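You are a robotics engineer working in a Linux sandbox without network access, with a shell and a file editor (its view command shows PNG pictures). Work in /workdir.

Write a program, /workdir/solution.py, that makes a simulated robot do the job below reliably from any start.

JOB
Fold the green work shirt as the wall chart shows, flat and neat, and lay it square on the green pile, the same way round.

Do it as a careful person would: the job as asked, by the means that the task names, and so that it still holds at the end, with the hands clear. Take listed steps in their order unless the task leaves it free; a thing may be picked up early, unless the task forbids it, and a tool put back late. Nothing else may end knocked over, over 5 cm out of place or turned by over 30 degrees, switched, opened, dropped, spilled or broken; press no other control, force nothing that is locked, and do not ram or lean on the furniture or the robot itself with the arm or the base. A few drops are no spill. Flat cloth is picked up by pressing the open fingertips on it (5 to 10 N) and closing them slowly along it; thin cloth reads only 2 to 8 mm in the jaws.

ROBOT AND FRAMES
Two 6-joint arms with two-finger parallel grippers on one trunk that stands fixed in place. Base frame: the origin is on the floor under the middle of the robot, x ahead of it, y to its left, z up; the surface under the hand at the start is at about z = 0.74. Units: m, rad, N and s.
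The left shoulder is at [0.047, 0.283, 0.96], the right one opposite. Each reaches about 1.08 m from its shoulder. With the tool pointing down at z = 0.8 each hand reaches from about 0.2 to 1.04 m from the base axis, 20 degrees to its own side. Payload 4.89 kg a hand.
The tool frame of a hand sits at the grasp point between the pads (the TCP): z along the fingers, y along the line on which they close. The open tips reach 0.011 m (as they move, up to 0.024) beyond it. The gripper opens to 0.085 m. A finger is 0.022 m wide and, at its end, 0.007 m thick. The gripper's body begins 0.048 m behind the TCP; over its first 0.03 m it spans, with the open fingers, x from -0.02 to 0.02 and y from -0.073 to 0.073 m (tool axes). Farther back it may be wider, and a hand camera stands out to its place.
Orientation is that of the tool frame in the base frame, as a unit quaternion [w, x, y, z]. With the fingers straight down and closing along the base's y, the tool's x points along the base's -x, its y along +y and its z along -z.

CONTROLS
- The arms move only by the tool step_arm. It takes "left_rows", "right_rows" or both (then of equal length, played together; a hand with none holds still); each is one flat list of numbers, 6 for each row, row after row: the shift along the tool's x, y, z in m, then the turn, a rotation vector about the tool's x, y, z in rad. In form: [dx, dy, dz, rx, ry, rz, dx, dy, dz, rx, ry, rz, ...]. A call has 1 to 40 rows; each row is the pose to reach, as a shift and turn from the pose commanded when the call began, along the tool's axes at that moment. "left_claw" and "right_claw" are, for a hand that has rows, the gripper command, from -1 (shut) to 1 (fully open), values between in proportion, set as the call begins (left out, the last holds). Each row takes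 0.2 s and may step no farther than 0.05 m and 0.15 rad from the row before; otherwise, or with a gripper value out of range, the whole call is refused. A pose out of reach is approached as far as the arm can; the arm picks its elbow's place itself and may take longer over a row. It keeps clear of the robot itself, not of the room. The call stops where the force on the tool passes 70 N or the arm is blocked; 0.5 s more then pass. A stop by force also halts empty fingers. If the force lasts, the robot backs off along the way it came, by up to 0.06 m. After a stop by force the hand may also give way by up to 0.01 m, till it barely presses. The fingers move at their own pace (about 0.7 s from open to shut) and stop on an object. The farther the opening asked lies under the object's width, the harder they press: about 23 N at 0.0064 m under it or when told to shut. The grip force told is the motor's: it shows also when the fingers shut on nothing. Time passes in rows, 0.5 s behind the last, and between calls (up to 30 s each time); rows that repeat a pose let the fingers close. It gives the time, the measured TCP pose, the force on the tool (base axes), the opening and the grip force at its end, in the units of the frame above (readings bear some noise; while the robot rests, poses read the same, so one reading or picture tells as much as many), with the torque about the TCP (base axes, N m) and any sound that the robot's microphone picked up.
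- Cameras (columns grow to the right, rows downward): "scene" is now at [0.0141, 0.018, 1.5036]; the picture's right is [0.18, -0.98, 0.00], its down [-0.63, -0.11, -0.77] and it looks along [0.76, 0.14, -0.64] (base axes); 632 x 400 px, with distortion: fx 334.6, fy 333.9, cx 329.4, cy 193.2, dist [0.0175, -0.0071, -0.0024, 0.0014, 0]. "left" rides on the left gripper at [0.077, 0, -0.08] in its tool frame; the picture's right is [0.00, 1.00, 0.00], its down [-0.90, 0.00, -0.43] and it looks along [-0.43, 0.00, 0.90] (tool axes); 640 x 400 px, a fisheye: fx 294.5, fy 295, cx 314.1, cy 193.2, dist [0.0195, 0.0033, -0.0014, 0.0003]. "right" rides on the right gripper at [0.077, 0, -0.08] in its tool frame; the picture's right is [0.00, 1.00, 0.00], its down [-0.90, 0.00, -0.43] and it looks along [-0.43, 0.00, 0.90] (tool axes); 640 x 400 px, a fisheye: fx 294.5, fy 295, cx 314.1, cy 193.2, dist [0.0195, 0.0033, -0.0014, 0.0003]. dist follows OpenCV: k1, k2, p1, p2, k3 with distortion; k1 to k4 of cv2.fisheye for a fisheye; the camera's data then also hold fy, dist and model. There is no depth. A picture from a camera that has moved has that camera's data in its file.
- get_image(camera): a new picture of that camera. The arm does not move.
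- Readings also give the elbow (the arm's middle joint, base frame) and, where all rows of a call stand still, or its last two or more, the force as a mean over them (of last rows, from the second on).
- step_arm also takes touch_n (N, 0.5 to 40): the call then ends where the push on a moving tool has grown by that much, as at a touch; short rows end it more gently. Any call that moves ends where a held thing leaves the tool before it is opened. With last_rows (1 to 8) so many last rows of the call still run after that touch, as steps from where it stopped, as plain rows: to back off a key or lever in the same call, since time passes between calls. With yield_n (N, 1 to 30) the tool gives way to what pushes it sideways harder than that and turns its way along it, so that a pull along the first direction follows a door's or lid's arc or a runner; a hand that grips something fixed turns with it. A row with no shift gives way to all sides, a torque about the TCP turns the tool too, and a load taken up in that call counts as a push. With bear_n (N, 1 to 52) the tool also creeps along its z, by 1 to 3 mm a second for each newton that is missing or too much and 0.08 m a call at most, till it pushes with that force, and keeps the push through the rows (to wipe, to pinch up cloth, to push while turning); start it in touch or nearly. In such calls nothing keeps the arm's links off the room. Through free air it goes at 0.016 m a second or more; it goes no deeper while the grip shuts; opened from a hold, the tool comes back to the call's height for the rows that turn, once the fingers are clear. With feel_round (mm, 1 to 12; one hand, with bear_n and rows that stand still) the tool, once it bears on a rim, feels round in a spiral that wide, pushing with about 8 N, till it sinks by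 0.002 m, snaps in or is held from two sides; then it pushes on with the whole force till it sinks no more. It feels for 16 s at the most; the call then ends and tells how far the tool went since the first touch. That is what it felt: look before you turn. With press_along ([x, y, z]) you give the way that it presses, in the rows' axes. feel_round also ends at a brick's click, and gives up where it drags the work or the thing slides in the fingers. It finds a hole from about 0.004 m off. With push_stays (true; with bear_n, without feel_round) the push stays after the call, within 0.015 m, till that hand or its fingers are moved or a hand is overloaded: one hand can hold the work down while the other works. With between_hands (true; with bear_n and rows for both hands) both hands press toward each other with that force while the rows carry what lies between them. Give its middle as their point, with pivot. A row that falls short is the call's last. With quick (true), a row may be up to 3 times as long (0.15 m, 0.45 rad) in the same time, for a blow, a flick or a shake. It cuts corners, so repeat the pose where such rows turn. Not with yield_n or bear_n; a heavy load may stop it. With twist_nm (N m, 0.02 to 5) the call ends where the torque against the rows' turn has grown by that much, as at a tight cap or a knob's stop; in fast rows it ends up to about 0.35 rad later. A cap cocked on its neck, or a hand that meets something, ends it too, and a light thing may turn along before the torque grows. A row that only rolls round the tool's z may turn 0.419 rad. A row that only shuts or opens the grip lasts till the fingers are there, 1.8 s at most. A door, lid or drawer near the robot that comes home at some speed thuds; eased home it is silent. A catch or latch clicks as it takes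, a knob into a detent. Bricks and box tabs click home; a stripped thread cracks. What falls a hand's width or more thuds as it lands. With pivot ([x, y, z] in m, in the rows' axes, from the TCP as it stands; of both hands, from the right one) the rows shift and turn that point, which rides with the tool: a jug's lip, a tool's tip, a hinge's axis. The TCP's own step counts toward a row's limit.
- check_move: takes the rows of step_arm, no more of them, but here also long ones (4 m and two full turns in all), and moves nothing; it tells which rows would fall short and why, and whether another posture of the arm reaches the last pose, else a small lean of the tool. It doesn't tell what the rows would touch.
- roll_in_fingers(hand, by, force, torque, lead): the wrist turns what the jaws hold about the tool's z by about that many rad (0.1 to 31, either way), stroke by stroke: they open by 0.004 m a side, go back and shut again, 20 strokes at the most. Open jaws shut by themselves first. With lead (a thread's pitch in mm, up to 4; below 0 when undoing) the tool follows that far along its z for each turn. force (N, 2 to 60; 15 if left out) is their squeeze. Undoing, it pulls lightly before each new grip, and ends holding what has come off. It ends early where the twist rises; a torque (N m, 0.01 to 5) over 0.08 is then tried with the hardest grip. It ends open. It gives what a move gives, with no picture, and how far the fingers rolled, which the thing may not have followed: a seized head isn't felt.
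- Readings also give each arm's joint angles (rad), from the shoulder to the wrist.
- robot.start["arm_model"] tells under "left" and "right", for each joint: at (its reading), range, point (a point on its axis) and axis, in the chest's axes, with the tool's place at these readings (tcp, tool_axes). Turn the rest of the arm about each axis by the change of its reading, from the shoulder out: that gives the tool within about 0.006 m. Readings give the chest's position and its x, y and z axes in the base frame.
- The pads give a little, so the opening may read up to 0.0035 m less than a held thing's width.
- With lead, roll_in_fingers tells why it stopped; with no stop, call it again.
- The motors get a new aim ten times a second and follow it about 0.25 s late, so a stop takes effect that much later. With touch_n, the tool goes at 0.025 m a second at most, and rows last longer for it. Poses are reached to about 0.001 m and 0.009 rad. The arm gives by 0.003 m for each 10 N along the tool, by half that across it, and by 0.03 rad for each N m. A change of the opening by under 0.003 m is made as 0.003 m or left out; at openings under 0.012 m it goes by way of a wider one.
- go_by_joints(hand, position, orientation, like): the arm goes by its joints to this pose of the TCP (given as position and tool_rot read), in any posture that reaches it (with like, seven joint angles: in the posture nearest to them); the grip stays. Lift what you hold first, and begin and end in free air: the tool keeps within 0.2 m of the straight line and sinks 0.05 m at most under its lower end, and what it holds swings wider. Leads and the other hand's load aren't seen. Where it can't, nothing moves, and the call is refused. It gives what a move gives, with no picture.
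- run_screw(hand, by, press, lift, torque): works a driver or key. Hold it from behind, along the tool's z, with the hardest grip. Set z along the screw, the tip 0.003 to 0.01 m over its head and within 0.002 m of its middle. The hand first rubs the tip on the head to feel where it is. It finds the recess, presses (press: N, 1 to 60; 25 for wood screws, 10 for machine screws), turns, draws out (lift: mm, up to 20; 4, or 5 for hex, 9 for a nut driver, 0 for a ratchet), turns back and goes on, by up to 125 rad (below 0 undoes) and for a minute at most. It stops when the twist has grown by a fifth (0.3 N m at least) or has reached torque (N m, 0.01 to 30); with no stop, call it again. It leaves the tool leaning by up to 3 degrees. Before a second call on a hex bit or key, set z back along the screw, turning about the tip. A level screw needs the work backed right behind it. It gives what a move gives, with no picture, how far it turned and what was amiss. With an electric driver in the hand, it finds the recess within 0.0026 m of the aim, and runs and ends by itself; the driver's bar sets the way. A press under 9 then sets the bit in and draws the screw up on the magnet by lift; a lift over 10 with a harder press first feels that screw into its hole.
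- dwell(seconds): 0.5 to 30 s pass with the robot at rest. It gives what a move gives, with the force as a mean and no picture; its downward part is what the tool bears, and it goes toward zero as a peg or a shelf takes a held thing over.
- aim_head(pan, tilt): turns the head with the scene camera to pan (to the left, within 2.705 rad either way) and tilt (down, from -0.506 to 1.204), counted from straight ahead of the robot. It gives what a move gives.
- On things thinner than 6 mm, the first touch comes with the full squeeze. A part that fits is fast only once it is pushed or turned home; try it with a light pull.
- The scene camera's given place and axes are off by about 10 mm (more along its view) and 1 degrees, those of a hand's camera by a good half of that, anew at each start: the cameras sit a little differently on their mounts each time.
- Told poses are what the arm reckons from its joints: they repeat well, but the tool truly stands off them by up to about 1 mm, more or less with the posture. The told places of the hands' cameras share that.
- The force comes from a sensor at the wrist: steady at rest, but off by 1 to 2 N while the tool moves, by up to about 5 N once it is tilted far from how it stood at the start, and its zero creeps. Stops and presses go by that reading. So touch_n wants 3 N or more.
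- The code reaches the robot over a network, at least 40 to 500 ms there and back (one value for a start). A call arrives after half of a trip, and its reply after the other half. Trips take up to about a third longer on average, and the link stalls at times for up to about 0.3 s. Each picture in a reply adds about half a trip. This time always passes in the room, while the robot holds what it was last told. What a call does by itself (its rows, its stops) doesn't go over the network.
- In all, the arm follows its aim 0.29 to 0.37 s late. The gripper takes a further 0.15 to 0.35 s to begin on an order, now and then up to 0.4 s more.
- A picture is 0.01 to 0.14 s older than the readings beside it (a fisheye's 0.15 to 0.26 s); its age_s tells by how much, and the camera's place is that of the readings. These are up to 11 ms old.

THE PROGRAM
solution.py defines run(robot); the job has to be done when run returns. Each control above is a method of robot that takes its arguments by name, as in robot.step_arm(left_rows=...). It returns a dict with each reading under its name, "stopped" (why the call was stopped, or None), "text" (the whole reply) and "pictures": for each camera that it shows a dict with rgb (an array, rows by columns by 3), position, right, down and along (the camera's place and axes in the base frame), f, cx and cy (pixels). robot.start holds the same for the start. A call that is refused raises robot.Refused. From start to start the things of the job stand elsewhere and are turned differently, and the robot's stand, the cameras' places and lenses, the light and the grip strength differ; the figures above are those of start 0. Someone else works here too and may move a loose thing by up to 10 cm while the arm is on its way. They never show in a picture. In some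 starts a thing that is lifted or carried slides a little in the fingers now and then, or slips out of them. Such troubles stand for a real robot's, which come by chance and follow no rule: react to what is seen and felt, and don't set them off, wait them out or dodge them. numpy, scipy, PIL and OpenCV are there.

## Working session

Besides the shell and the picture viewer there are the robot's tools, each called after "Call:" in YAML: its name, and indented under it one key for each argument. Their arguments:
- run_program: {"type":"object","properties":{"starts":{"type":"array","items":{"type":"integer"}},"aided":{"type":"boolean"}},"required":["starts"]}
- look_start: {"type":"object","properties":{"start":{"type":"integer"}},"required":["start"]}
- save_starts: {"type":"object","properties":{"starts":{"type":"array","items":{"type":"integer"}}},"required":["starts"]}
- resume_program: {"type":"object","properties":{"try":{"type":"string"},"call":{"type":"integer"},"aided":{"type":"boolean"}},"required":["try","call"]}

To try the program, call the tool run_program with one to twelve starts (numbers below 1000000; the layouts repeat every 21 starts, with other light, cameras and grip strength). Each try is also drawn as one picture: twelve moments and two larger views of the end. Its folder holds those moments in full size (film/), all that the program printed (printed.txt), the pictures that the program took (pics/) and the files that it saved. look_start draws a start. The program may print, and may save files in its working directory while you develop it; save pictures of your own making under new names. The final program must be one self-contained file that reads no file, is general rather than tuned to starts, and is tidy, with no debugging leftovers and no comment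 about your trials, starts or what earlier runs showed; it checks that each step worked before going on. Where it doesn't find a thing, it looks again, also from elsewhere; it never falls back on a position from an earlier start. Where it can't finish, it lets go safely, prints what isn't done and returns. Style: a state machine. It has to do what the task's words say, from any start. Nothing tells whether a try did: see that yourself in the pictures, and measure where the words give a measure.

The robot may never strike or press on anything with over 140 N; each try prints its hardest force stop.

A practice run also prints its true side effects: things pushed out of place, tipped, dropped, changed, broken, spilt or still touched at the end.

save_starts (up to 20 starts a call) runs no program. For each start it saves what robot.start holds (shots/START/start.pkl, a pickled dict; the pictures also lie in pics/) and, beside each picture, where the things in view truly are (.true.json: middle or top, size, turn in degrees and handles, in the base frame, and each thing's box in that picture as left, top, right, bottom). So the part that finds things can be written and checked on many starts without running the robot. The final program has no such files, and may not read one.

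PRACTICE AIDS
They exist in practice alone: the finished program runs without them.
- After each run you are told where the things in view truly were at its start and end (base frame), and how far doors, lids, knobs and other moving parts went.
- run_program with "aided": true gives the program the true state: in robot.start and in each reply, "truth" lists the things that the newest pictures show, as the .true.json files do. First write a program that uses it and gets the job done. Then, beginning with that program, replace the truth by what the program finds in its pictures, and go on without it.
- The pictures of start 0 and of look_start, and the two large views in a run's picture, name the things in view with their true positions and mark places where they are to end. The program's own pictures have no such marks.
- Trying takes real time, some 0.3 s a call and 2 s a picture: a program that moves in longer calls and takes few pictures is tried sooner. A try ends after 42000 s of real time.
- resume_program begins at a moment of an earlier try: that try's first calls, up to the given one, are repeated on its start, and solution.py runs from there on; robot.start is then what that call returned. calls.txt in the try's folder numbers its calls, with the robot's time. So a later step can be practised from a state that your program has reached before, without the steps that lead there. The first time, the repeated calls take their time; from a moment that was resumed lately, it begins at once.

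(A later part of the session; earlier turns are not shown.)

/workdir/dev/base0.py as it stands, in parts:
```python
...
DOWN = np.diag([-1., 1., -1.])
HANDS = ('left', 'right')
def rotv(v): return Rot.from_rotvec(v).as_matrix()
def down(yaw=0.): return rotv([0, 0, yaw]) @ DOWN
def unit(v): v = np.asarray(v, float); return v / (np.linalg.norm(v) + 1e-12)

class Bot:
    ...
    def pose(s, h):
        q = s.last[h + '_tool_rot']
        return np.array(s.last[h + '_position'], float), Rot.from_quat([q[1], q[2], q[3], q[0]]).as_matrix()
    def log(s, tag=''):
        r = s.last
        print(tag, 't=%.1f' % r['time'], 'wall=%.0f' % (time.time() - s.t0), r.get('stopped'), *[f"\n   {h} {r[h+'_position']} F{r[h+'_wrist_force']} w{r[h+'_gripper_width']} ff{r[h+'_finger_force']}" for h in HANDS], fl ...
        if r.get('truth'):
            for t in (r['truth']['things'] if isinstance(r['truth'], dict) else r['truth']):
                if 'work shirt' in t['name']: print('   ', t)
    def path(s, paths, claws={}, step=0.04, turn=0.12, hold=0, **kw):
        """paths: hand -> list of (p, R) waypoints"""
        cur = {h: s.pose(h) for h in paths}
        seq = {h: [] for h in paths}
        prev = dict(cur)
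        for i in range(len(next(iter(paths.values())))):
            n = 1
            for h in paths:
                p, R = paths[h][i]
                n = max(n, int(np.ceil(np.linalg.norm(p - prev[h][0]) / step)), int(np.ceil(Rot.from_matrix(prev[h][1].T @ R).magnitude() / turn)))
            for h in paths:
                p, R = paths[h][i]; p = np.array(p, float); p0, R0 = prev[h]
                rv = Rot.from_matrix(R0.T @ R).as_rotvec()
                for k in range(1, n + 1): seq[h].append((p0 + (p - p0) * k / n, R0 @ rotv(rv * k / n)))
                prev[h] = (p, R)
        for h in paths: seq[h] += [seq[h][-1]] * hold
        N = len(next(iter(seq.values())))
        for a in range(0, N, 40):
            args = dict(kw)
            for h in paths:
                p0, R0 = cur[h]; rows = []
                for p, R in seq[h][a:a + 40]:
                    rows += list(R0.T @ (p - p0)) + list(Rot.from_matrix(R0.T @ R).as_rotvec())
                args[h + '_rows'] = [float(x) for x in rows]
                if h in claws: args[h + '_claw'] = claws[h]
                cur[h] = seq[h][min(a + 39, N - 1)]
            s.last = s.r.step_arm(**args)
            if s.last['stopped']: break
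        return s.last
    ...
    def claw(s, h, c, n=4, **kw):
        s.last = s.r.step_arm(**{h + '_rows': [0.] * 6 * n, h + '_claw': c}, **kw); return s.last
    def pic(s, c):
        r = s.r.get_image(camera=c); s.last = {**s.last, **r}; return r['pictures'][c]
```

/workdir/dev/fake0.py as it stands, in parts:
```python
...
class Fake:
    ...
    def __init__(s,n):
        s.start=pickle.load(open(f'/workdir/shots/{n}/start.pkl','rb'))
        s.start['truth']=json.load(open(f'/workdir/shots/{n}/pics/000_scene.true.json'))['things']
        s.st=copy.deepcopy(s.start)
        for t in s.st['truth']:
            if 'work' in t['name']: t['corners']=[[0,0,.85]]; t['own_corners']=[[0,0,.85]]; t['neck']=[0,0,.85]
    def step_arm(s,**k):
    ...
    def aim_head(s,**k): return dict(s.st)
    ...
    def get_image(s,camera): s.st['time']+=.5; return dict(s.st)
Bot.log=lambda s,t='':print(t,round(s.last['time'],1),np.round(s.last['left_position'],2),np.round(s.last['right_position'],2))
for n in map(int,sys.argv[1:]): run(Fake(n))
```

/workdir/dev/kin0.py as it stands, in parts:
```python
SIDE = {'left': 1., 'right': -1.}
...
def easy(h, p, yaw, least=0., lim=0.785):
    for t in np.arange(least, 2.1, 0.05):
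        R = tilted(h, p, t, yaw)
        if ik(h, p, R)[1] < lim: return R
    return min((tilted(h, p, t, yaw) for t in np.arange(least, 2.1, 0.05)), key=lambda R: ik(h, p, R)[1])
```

View /workdir/pics/a.png

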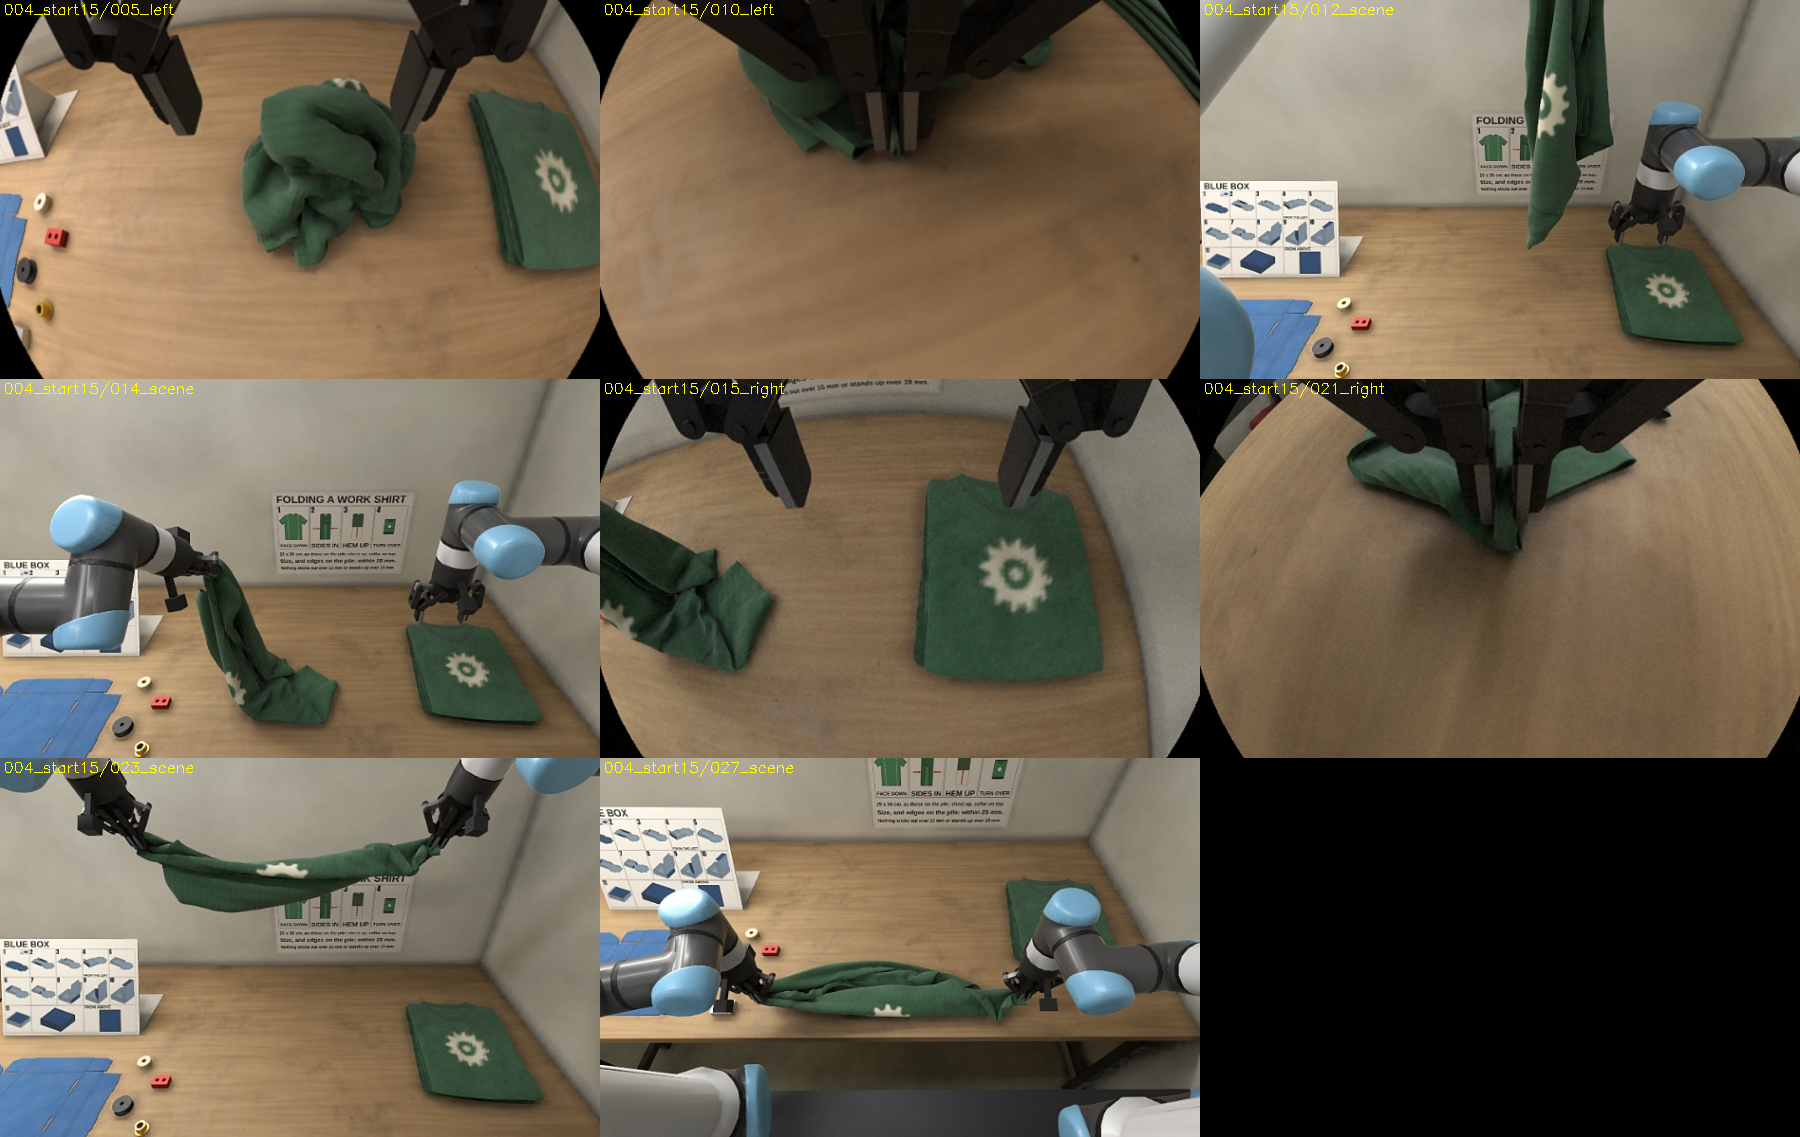

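View /workdir/pics/b.png

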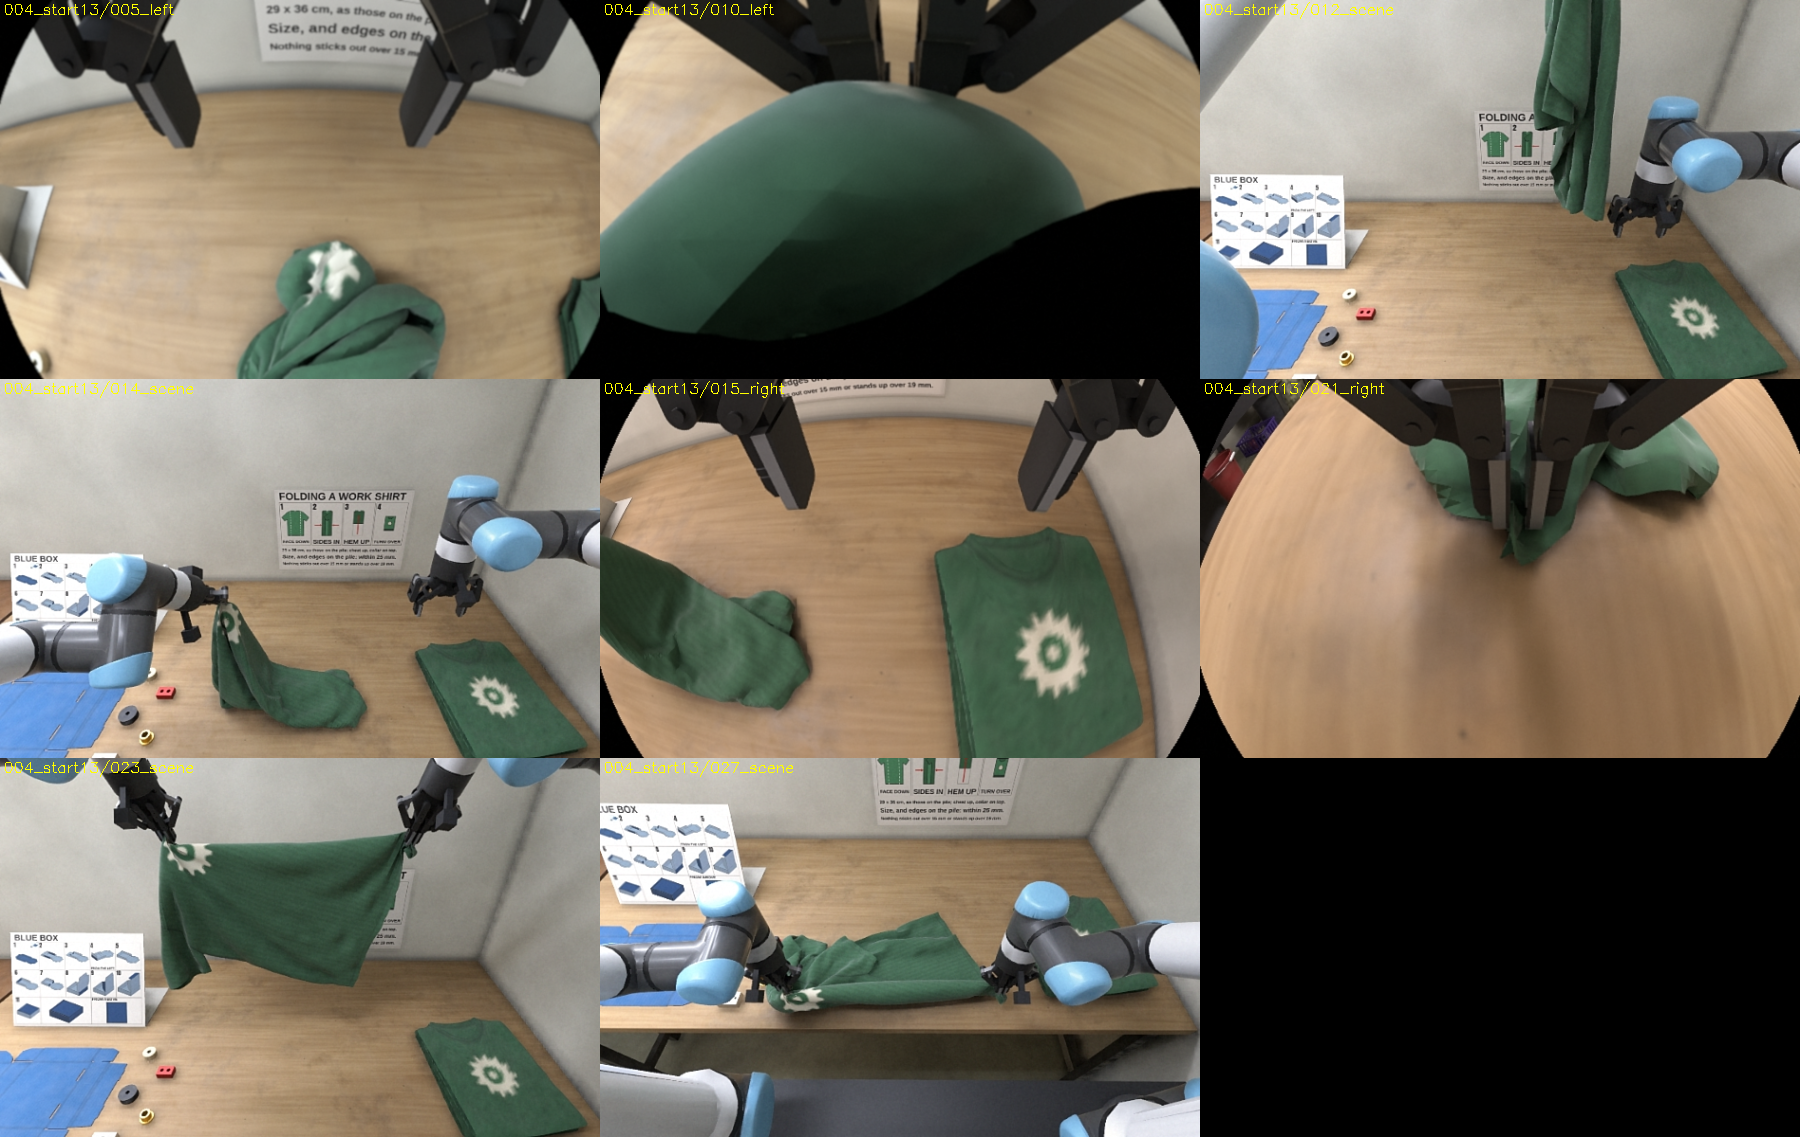

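View /workdir/pics/c.png

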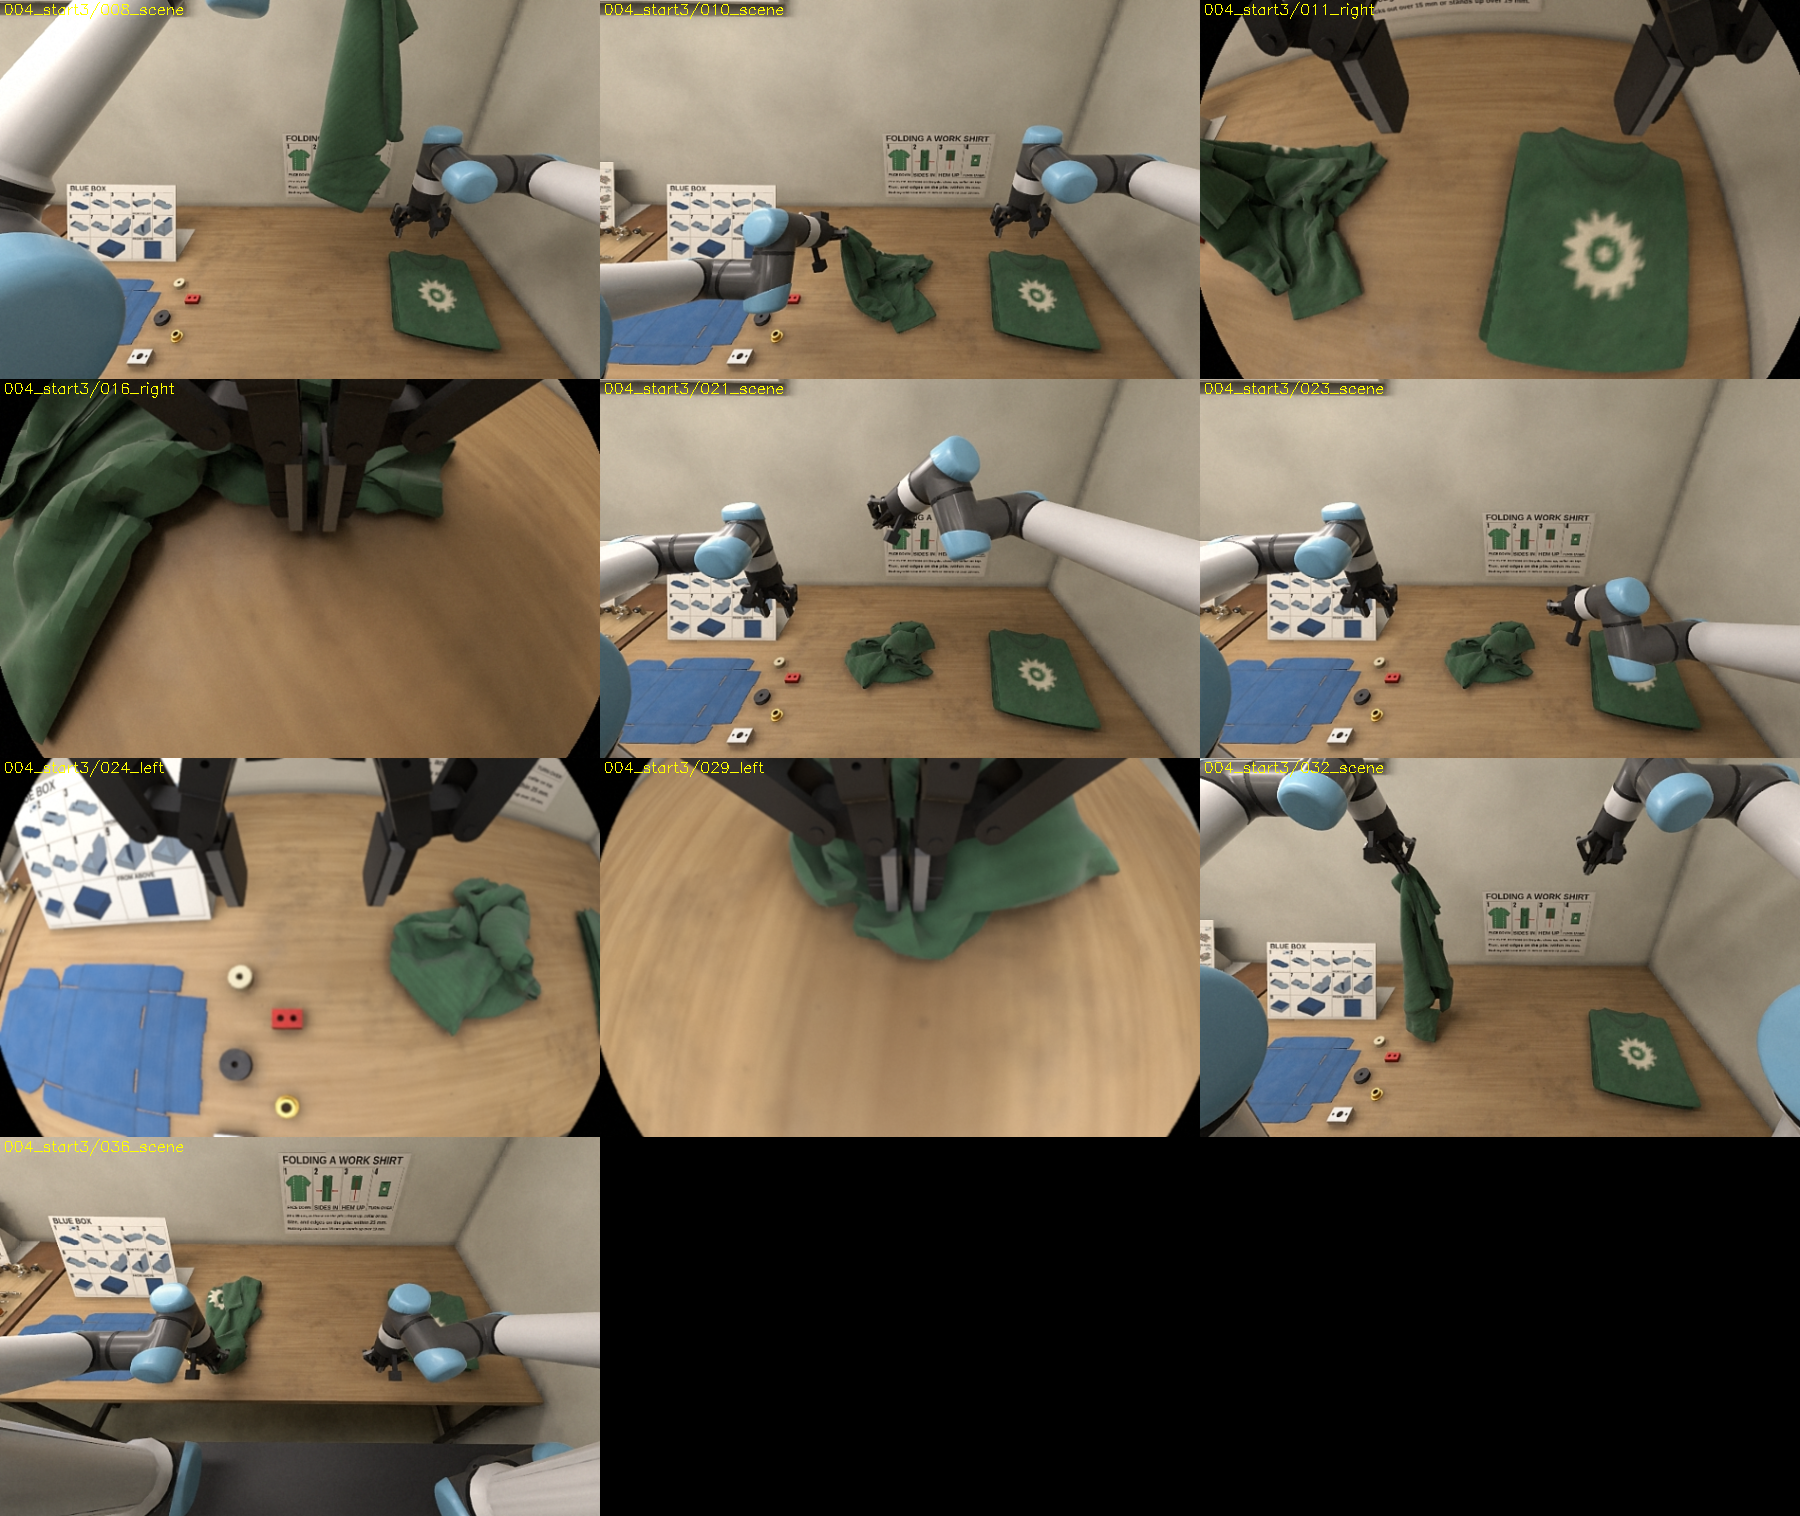

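```bash
cd /workdir/dev; python3 - <<'EOF'
s=open('base0.py').read()
a=s.index("    def log("); b=s.index("    def path(")
s=s[:a]+'''    def log(s, tag=''):
        r = s.last
        with open('log.txt', 'a') as f:
            print(tag, 't=%.1f' % r['time'], 'wall=%.0f' % (time.time() - s.t0), r.get('stopped'), *[f"\\n   {h} {r[h+'_position']} F{r[h+'_wrist_force']} w{r[h+'_gripper_width']} ff{r[h+'_finger_force']}" for h in HANDS], file=f)
            for t in r.get('truth') or []:
                if 'work shirt' in t['name']: print('   ', t, file=f); s.tr = t
'''+s[b:]
open('base0.py','w').write(s)
EOF
cat > e3.py <<'EOF'
def near_yaw(y, ref):
    return (y - ref + np.pi / 2) % np.pi - np.pi / 2 + ref
def V(*a): return np.array(a, float)
def pinch(b, tg, g):
    op = 0.03 if g == 3 else 0.045
    R = {h: easy(h, [xy[0], xy[1], 0.77], yaw, lim=0.805) for h, (xy, yaw) in tg.items()}
    z = 0.7665 if g == 0 else 0.7645 + (0.001 if g == 3 else 0)
    b.path({h: [(V(*xy, 0.86), R[h]), (V(*xy, 0.79), R[h]), (V(*xy, 0.772), R[h]), (V(*xy, z), R[h])] for h, (xy, _) in tg.items()}, {h: op / 0.0425 - 1 for h in tg}, step=0.09, turn=0.3, quick=True); b.log('at')
    if g == 0:
        b.last = b.r.step_arm(**{h + '_rows': [0.] * 6 for h in tg}, **{h + '_claw': -1 for h in tg}, bear_n=7)
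    else:
        a = {}
        for h in tg:
            dz = np.clip((b.last[h + '_wrist_force'][2] - 7) * 0.0003, -0.002, 0.006)
            a[h + '_rows'] = [float(x) for k in range(5) for x in list(R[h].T @ V(0, 0, dz + 0.0005 * k)) + [0, 0, 0]]
            a[h + '_claw'] = -0.97 if g == 2 else -1
        b.last = b.r.step_arm(**a)
    b.log('shut')
def inward(P, p):
    near = P[np.linalg.norm(P - p, axis=1) < 0.06]
    return unit(near.mean(0) - p) if len(near) > 5 else V(1, 0)
def ok(b, hs):
    return not b.last['stopped'] and all(b.last[h + '_gripper_width'] > 0.0005 for h in hs)
def run(robot):
    b = Bot(robot); b.log('start %f' % time.time())
    T = {t['name']: t for t in robot.start['truth']}
    xf, yp = T['red clamp']['centre'][0] - 0.26, T['red clamp']['centre'][1] - 0.021
    yc = yp - 0.32; t = b.tr
    g = {.707: 0, .698: 1, .615: 2, .572: 3, .642: 0, .591: 1, .555: 2, .682: 3, .648: 0, .67: 1, .71: 2, .722: 3}[t['centre'][0]]
    shut = -0.97 if g == 2 else -1
    x0 = max(xf + 0.08, 0.34); X = xf + 0.3
    b.last = robot.aim_head(pan=0., tilt=0.6)
    wait = {h: (V(X - 0.03, yc + SIDE[h] * 0.3, 1.1), DOWN) for h in HANDS}
    c = V(*t['centre'][:2]); p = V(*t['neck'][:2]); d = unit(c - p); p = p + 0.015 * d
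    b.path({'right': [wait['right']], 'left': [(V(*p, 1.0), easy('left', V(*p, 1.0), 0))]})
    b.pic('left')
    pinch(b, {'left': (p, near_yaw(np.arctan2(d[1], d[0]), 0))}, g)
    h, o = 'left', 'right'
    p0 = b.pose(h)[0]; top = V(X, yc - 0.13, 1.45); L = 0.6
    p1 = V(X, top[1], 0.74 + L + 0.04); p2 = p1 + [0, 0.3, -0.26]
    b.path({h: [(p0 + [0, 0, .1], b.pose(h)[1]), (top, easy(h, top, 0, .5))]}, {h: shut}, step=0.08, turn=0.25, quick=True, hold=2); b.log('lifted')
    if not ok(b, [h]): return print('lost 1')
    b.path({h: [(p1, easy(h, p1, 0, 0.5)), (p2, easy(h, p2, 0, 0.5))]}, step=0.05, turn=0.15)
    P = green_points(b.pic(o), X - .25, X + .25, yc - 0.24, yc + 0.27); b.log('tail')
    tip = P[P[:, 1] < P[:, 1].min() + 0.006].mean(0); d = inward(P, tip)
    pinch(b, {o: (tip + 0.022 * d, near_yaw(np.arctan2(d[1], d[0]), 0.7))}, g)
    w = 0.265
    e = {k: V(x0 + .1, yc + SIDE[k] * w, 1.3) for k in HANDS}
    b.path({k: [(b.pose(k)[0] * 0.7 + e[k] * 0.3, b.pose(k)[1]), (e[k], down(-SIDE[k] * 0.9))] for k in HANDS}, {k: shut for k in HANDS}, step=0.08, turn=0.25, quick=True, hold=2); b.log('spread')
    if not ok(b, HANDS): return print('lost 2')
    b.pic('scene'); b.log('spread')
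    b.path({k: [(V(x0, e[k][1], 1.22), down(-SIDE[k] * 0.9)), (V(x0 + .47, e[k][1], 0.8), down(-SIDE[k] * 0.9))] for k in HANDS}, step=0.05, turn=0.15); b.log('lay')
    b.claw(h, 0., 1)
    b.path({h: [(b.pose(h)[0] + [0, 0, .1], b.pose(h)[1]), (V(x0 + .17, yc + .1, 1.2), DOWN)]}, {h: 1}, step=0.1, turn=0.3, quick=True)
    P = green_points(b.pic(h), xf - .05, xf + .7, yc - 0.3, yc + 0.33); b.log('look')
    p = max((V(*q[:2]) for q in b.tr['own_corners'][:2]), key=lambda q: np.linalg.norm(q - b.pose(o)[0][:2])); d = inward(P, p)
    pinch(b, {h: (p + 0.022 * d, near_yaw(np.arctan2(d[1], d[0]), -0.5))}, g)
    w = 0.235
    e = {k: V(x0 + .1, yc + SIDE[k] * w, 1.58) for k in HANDS}
    b.path({k: [(b.pose(k)[0] + [0, 0, .2], b.pose(k)[1]), (e[k], easy(k, e[k], -SIDE[k] * 0.7, 0.5))] for k in HANDS}, {k: shut for k in HANDS}, step=0.08, turn=0.25, quick=True, hold=3); b.log('hem')
    if not ok(b, HANDS): return print('lost 3')
    b.pic('scene'); b.log('hem')
    b.path({k: [(V(x0 - .02, e[k][1], 1.5), easy(k, V(x0, e[k][1], 1.5), -SIDE[k] * 0.7, 0.3)), (V(0.97, e[k][1], 0.79), easy(k, V(0.97, e[k][1], 0.79), -SIDE[k] * 0.7))] for k in HANDS}, step=0.05, turn=0.15); b.log('lay')
    def release_and_look():
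        b.last = robot.step_arm(left_rows=[0.] * 6, right_rows=[0.] * 6, left_claw=0., right_claw=0.)
        e = {'left': V(xf + .42, yc + .12, 1.3), 'right': V(xf + .3, yc - .22, 1.25)}
        b.path({k: [(b.pose(k)[0] + [-.03, 0, .1], b.pose(k)[1]), (e[k], rotv([0, .2, 0]) @ DOWN)] for k in HANDS}, {k: 1 for k in HANDS}, step=0.1, turn=0.3, quick=True)
        b.pic('right'); c = b.pic('left'); b.log('look')
        return green_points(c, xf - .05, xf + .8, yc - 0.45, yc + 0.45)
    P = release_and_look()
    S = sorted((V(*q[:2]) for q in b.tr['own_corners'][2:]), key=lambda q: -q[1])
    tg = {}
    for k, p in zip(HANDS, S):
        d = inward(P, p); p = p + 0.022 * d
        if p[0] < xf + 0.01 or p[1] > yp - 0.015 or np.linalg.norm(S[0] - S[1]) < 0.2: return print('sleeve out of range', S)
        tg[k] = (p, near_yaw(np.arctan2(d[1], d[0]), -SIDE[k] * 0.5))
    pinch(b, tg, g)
    w = 0.36
    e = {k: V(x0 + .1, yc + 0.03 + SIDE[k] * w, 1.45) for k in HANDS}
    b.path({k: [(b.pose(k)[0] + [0, 0, .2], b.pose(k)[1]), (e[k], down(-SIDE[k] * 1.2))] for k in HANDS}, {k: shut for k in HANDS}, step=0.08, turn=0.25, quick=True, hold=3); b.log('sleeves')
    if not ok(b, HANDS): return print('lost 4')
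    b.pic('scene'); b.log('sleeves')
    b.path({k: [(V(x0 - .02, e[k][1], 1.4), down(-SIDE[k] * 1.2)), (V(x0 + .6, e[k][1], 0.8), easy(k, V(x0 + .6, e[k][1], 0.8), -SIDE[k] * 1.2))] for k in HANDS}, step=0.05, turn=0.15); b.log('lay')
    release_and_look()
    print('done')
EOF
cat base0.py kin0.py vis0.py e3.py > ../solution.py
python3 - <<'EOF'
s=open('/workdir/dev/fake0.py').read()
s=s.replace("t['own_corners']=[[0,0,.85]]; t['neck']=[0,0,.85]","c=[q for q in s.st['truth'] if q['name']=='red clamp'][0]['centre']; t['own_corners']=[[c[0]-.1,c[1]-.4,.85]]*2+[[c[0]-.1,c[1]-.1,.75],[c[0]-.1,c[1]-.6,.75]]")
s=s.replace("Bot.log=lambda s,t='':print(t,round(s.last['time'],1),np.round(s.last['left_position'],2),np.round(s.last['right_position'],2))","""gp=green_points
def green_points(c,x0,x1,y0,y1): return np.random.rand(3000,2)*[.1,.2]+[x0+.2,y0+.1]""").replace("run(Fake(n))","f=Fake(n); run(f); print(n,f.st['time'])").replace("d>.8 ","d>.81 ")
open('/workdir/dev/fake0.py','w').write(s)
EOF
python3 fake0.py 0 3 4 5 6 7 10 13 14 15 16 19 | tail -50; rm log.txt
```

```text
WARN left [0.66 0.28 1.3 ] [0.   0.64 0.22 0.66 1.57 0.  ] 0.8120942617739951
WARN left [0.66 0.28 1.3 ] [0.   0.64 0.22 0.66 1.57 0.  ] 0.8120942617739952
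done
7 64.79999999999998
done
10 63.999999999999986
WARN left [0.75 0.2  1.23] [0.12 0.89 0.   0.74 1.57 0.  ] 0.8315302176693572
WARN left [0.71 0.18 1.3 ] [0.14 0.81 0.   0.61 1.54 0.14] 0.8653344774415466
WARN left [0.75 0.23 1.23] [ 0.09  0.88  0.    0.73  1.58 -0.11] 0.8303174494216164
WARN left [0.71 0.18 1.3 ] [0.14 0.81 0.   0.61 1.54 0.14] 0.8653344774415466
done
13 63.99999999999999
WARN left [0.71 0.15 1.23] [0.19 0.78 0.19 0.82 1.56 0.08] 0.8134799387744646
WARN left [0.66 0.13 1.3 ] [0.23 0.79 0.   0.59 1.53 0.22] 0.8443186359715569
WARN left [0.7  0.18 1.23] [ 0.16  0.74  0.26  0.82  1.56 -0.04] 0.8102653870378237
WARN left [0.66 0.13 1.3 ] [0.23 0.79 0.   0.59 1.53 0.22] 0.8443186359715567
done
14 61.199999999999996
WARN left [0.75 0.2  1.23] [0.12 0.89 0.   0.74 1.57 0.  ] 0.8315302176693572
WARN left [0.71 0.18 1.3 ] [0.14 0.81 0.   0.61 1.54 0.14] 0.8653344774415467
WARN left [0.75 0.23 1.23] [ 0.09  0.88  0.    0.73  1.58 -0.11] 0.8303174494216164
WARN left [0.71 0.18 1.3 ] [0.14 0.81 0.   0.61 1.54 0.14] 0.8653344774415466
done
15 64.6
WARN left [0.83 0.18 1.14] [ 0.14  1.03  0.    0.97  1.58 -0.14] 0.8291114673399391
WARN left [0.8  0.16 1.22] [0.17 0.94 0.   0.81 1.56 0.03] 0.8683606885583365
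WARN left [0.76 0.13 1.3 ] [0.2  0.86 0.   0.66 1.53 0.19] 0.9133516014532699
WARN left [0.72 0.15 1.23] [0.18 0.89 0.   0.72 1.54 0.18] 0.8244796744438836
WARN right [ 0.52 -0.32  1.45] [-0.07  0.35  0.21  0.56  1.57 -1.27] 0.812311204718646
WARN right [ 0.52 -0.32  1.45] [-0.07  0.35  0.21  0.56  1.57 -1.27] 0.812311204718646
WARN right [ 0.52 -0.32  1.45] [-0.07  0.35  0.21  0.56  1.57 -1.27] 0.812311204718646
WARN right [ 0.52 -0.32  1.45] [-0.07  0.35  0.21  0.56  1.57 -1.27] 0.812311204718646
WARN left [0.84 0.22 1.17] [ 0.1   1.    0.    0.96  1.63 -0.3 ] 0.8358259582201327
WARN left [0.8  0.18 1.23] [ 0.15  0.92  0.    0.8   1.59 -0.05] 0.8735213254215048
WARN left [0.76 0.13 1.3 ] [0.2  0.86 0.   0.66 1.53 0.19] 0.9133516014532701
done
16 64.6
WARN left [0.83 0.18 1.14] [ 0.14  1.03  0.    0.97  1.58 -0.14] 0.8291114673399391
WARN left [0.8  0.16 1.22] [0.17 0.94 0.   0.81 1.56 0.03] 0.8683606885583364
WARN left [0.76 0.13 1.3 ] [0.2  0.86 0.   0.66 1.53 0.19] 0.9133516014532699
WARN left [0.72 0.15 1.23] [0.18 0.89 0.   0.72 1.54 0.18] 0.8244796744438836
WARN right [ 0.52 -0.32  1.45] [-0.07  0.35  0.21  0.56  1.57 -1.27] 0.812311204718646
WARN right [ 0.52 -0.32  1.45] [-0.07  0.35  0.21  0.56  1.57 -1.27] 0.812311204718646
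WARN right [ 0.52 -0.32  1.45] [-0.07  0.35  0.21  0.56  1.57 -1.27] 0.812311204718646
WARN right [ 0.52 -0.32  1.45] [-0.07  0.35  0.21  0.56  1.57 -1.27] 0.812311204718646
WARN left [0.84 0.22 1.17] [ 0.1   1.    0.    0.96  1.63 -0.3 ] 0.8358259582201327
WARN left [0.8  0.18 1.23] [ 0.15  0.92  0.    0.8   1.59 -0.05] 0.8735213254215048
WARN left [0.76 0.13 1.3 ] [0.2  0.86 0.   0.66 1.53 0.19] 0.9133516014532701
done
19 64.4
```

```bash
cd /workdir/dev; sed -i "s/e = {'left': V(xf + .42, yc + .12, 1.3), 'right': V(xf + .3, yc - .22, 1.25)}/e = {'left': V(min(xf + .32, .58), yc + .12, 1.29), 'right': V(xf + .22, yc - .24, 1.25)}/; s/(e\[k\], rotv(\[0, .2, 0\]) @ DOWN)/(e[k], DOWN)/; s/yc + 0.03 + SIDE\[k\] \* w, 1.45/yc + 0.03 + SIDE[k] * w, 1.42/" e3.py; cat base0.py kin0.py vis0.py e3.py > ../solution.py; python3 fake0.py 0 3 4 5 6 7 10 13 14 15 16 19 | grep -v done | tail -30; rm log.txt
```

```text
WARN right [ 0.89 -0.15  1.  ] [ 0.16  1.12  0.21  1.32  1.57 -0.74] 0.8126492012154707
0 61.20000000000001
3 64.19999999999999
4 64.19999999999999
5 64.6
6 60.800000000000004
7 64.8
10 64.39999999999999
13 63.8
14 61.2
15 64.19999999999999
16 64.80000000000001
19 64.80000000000001
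```

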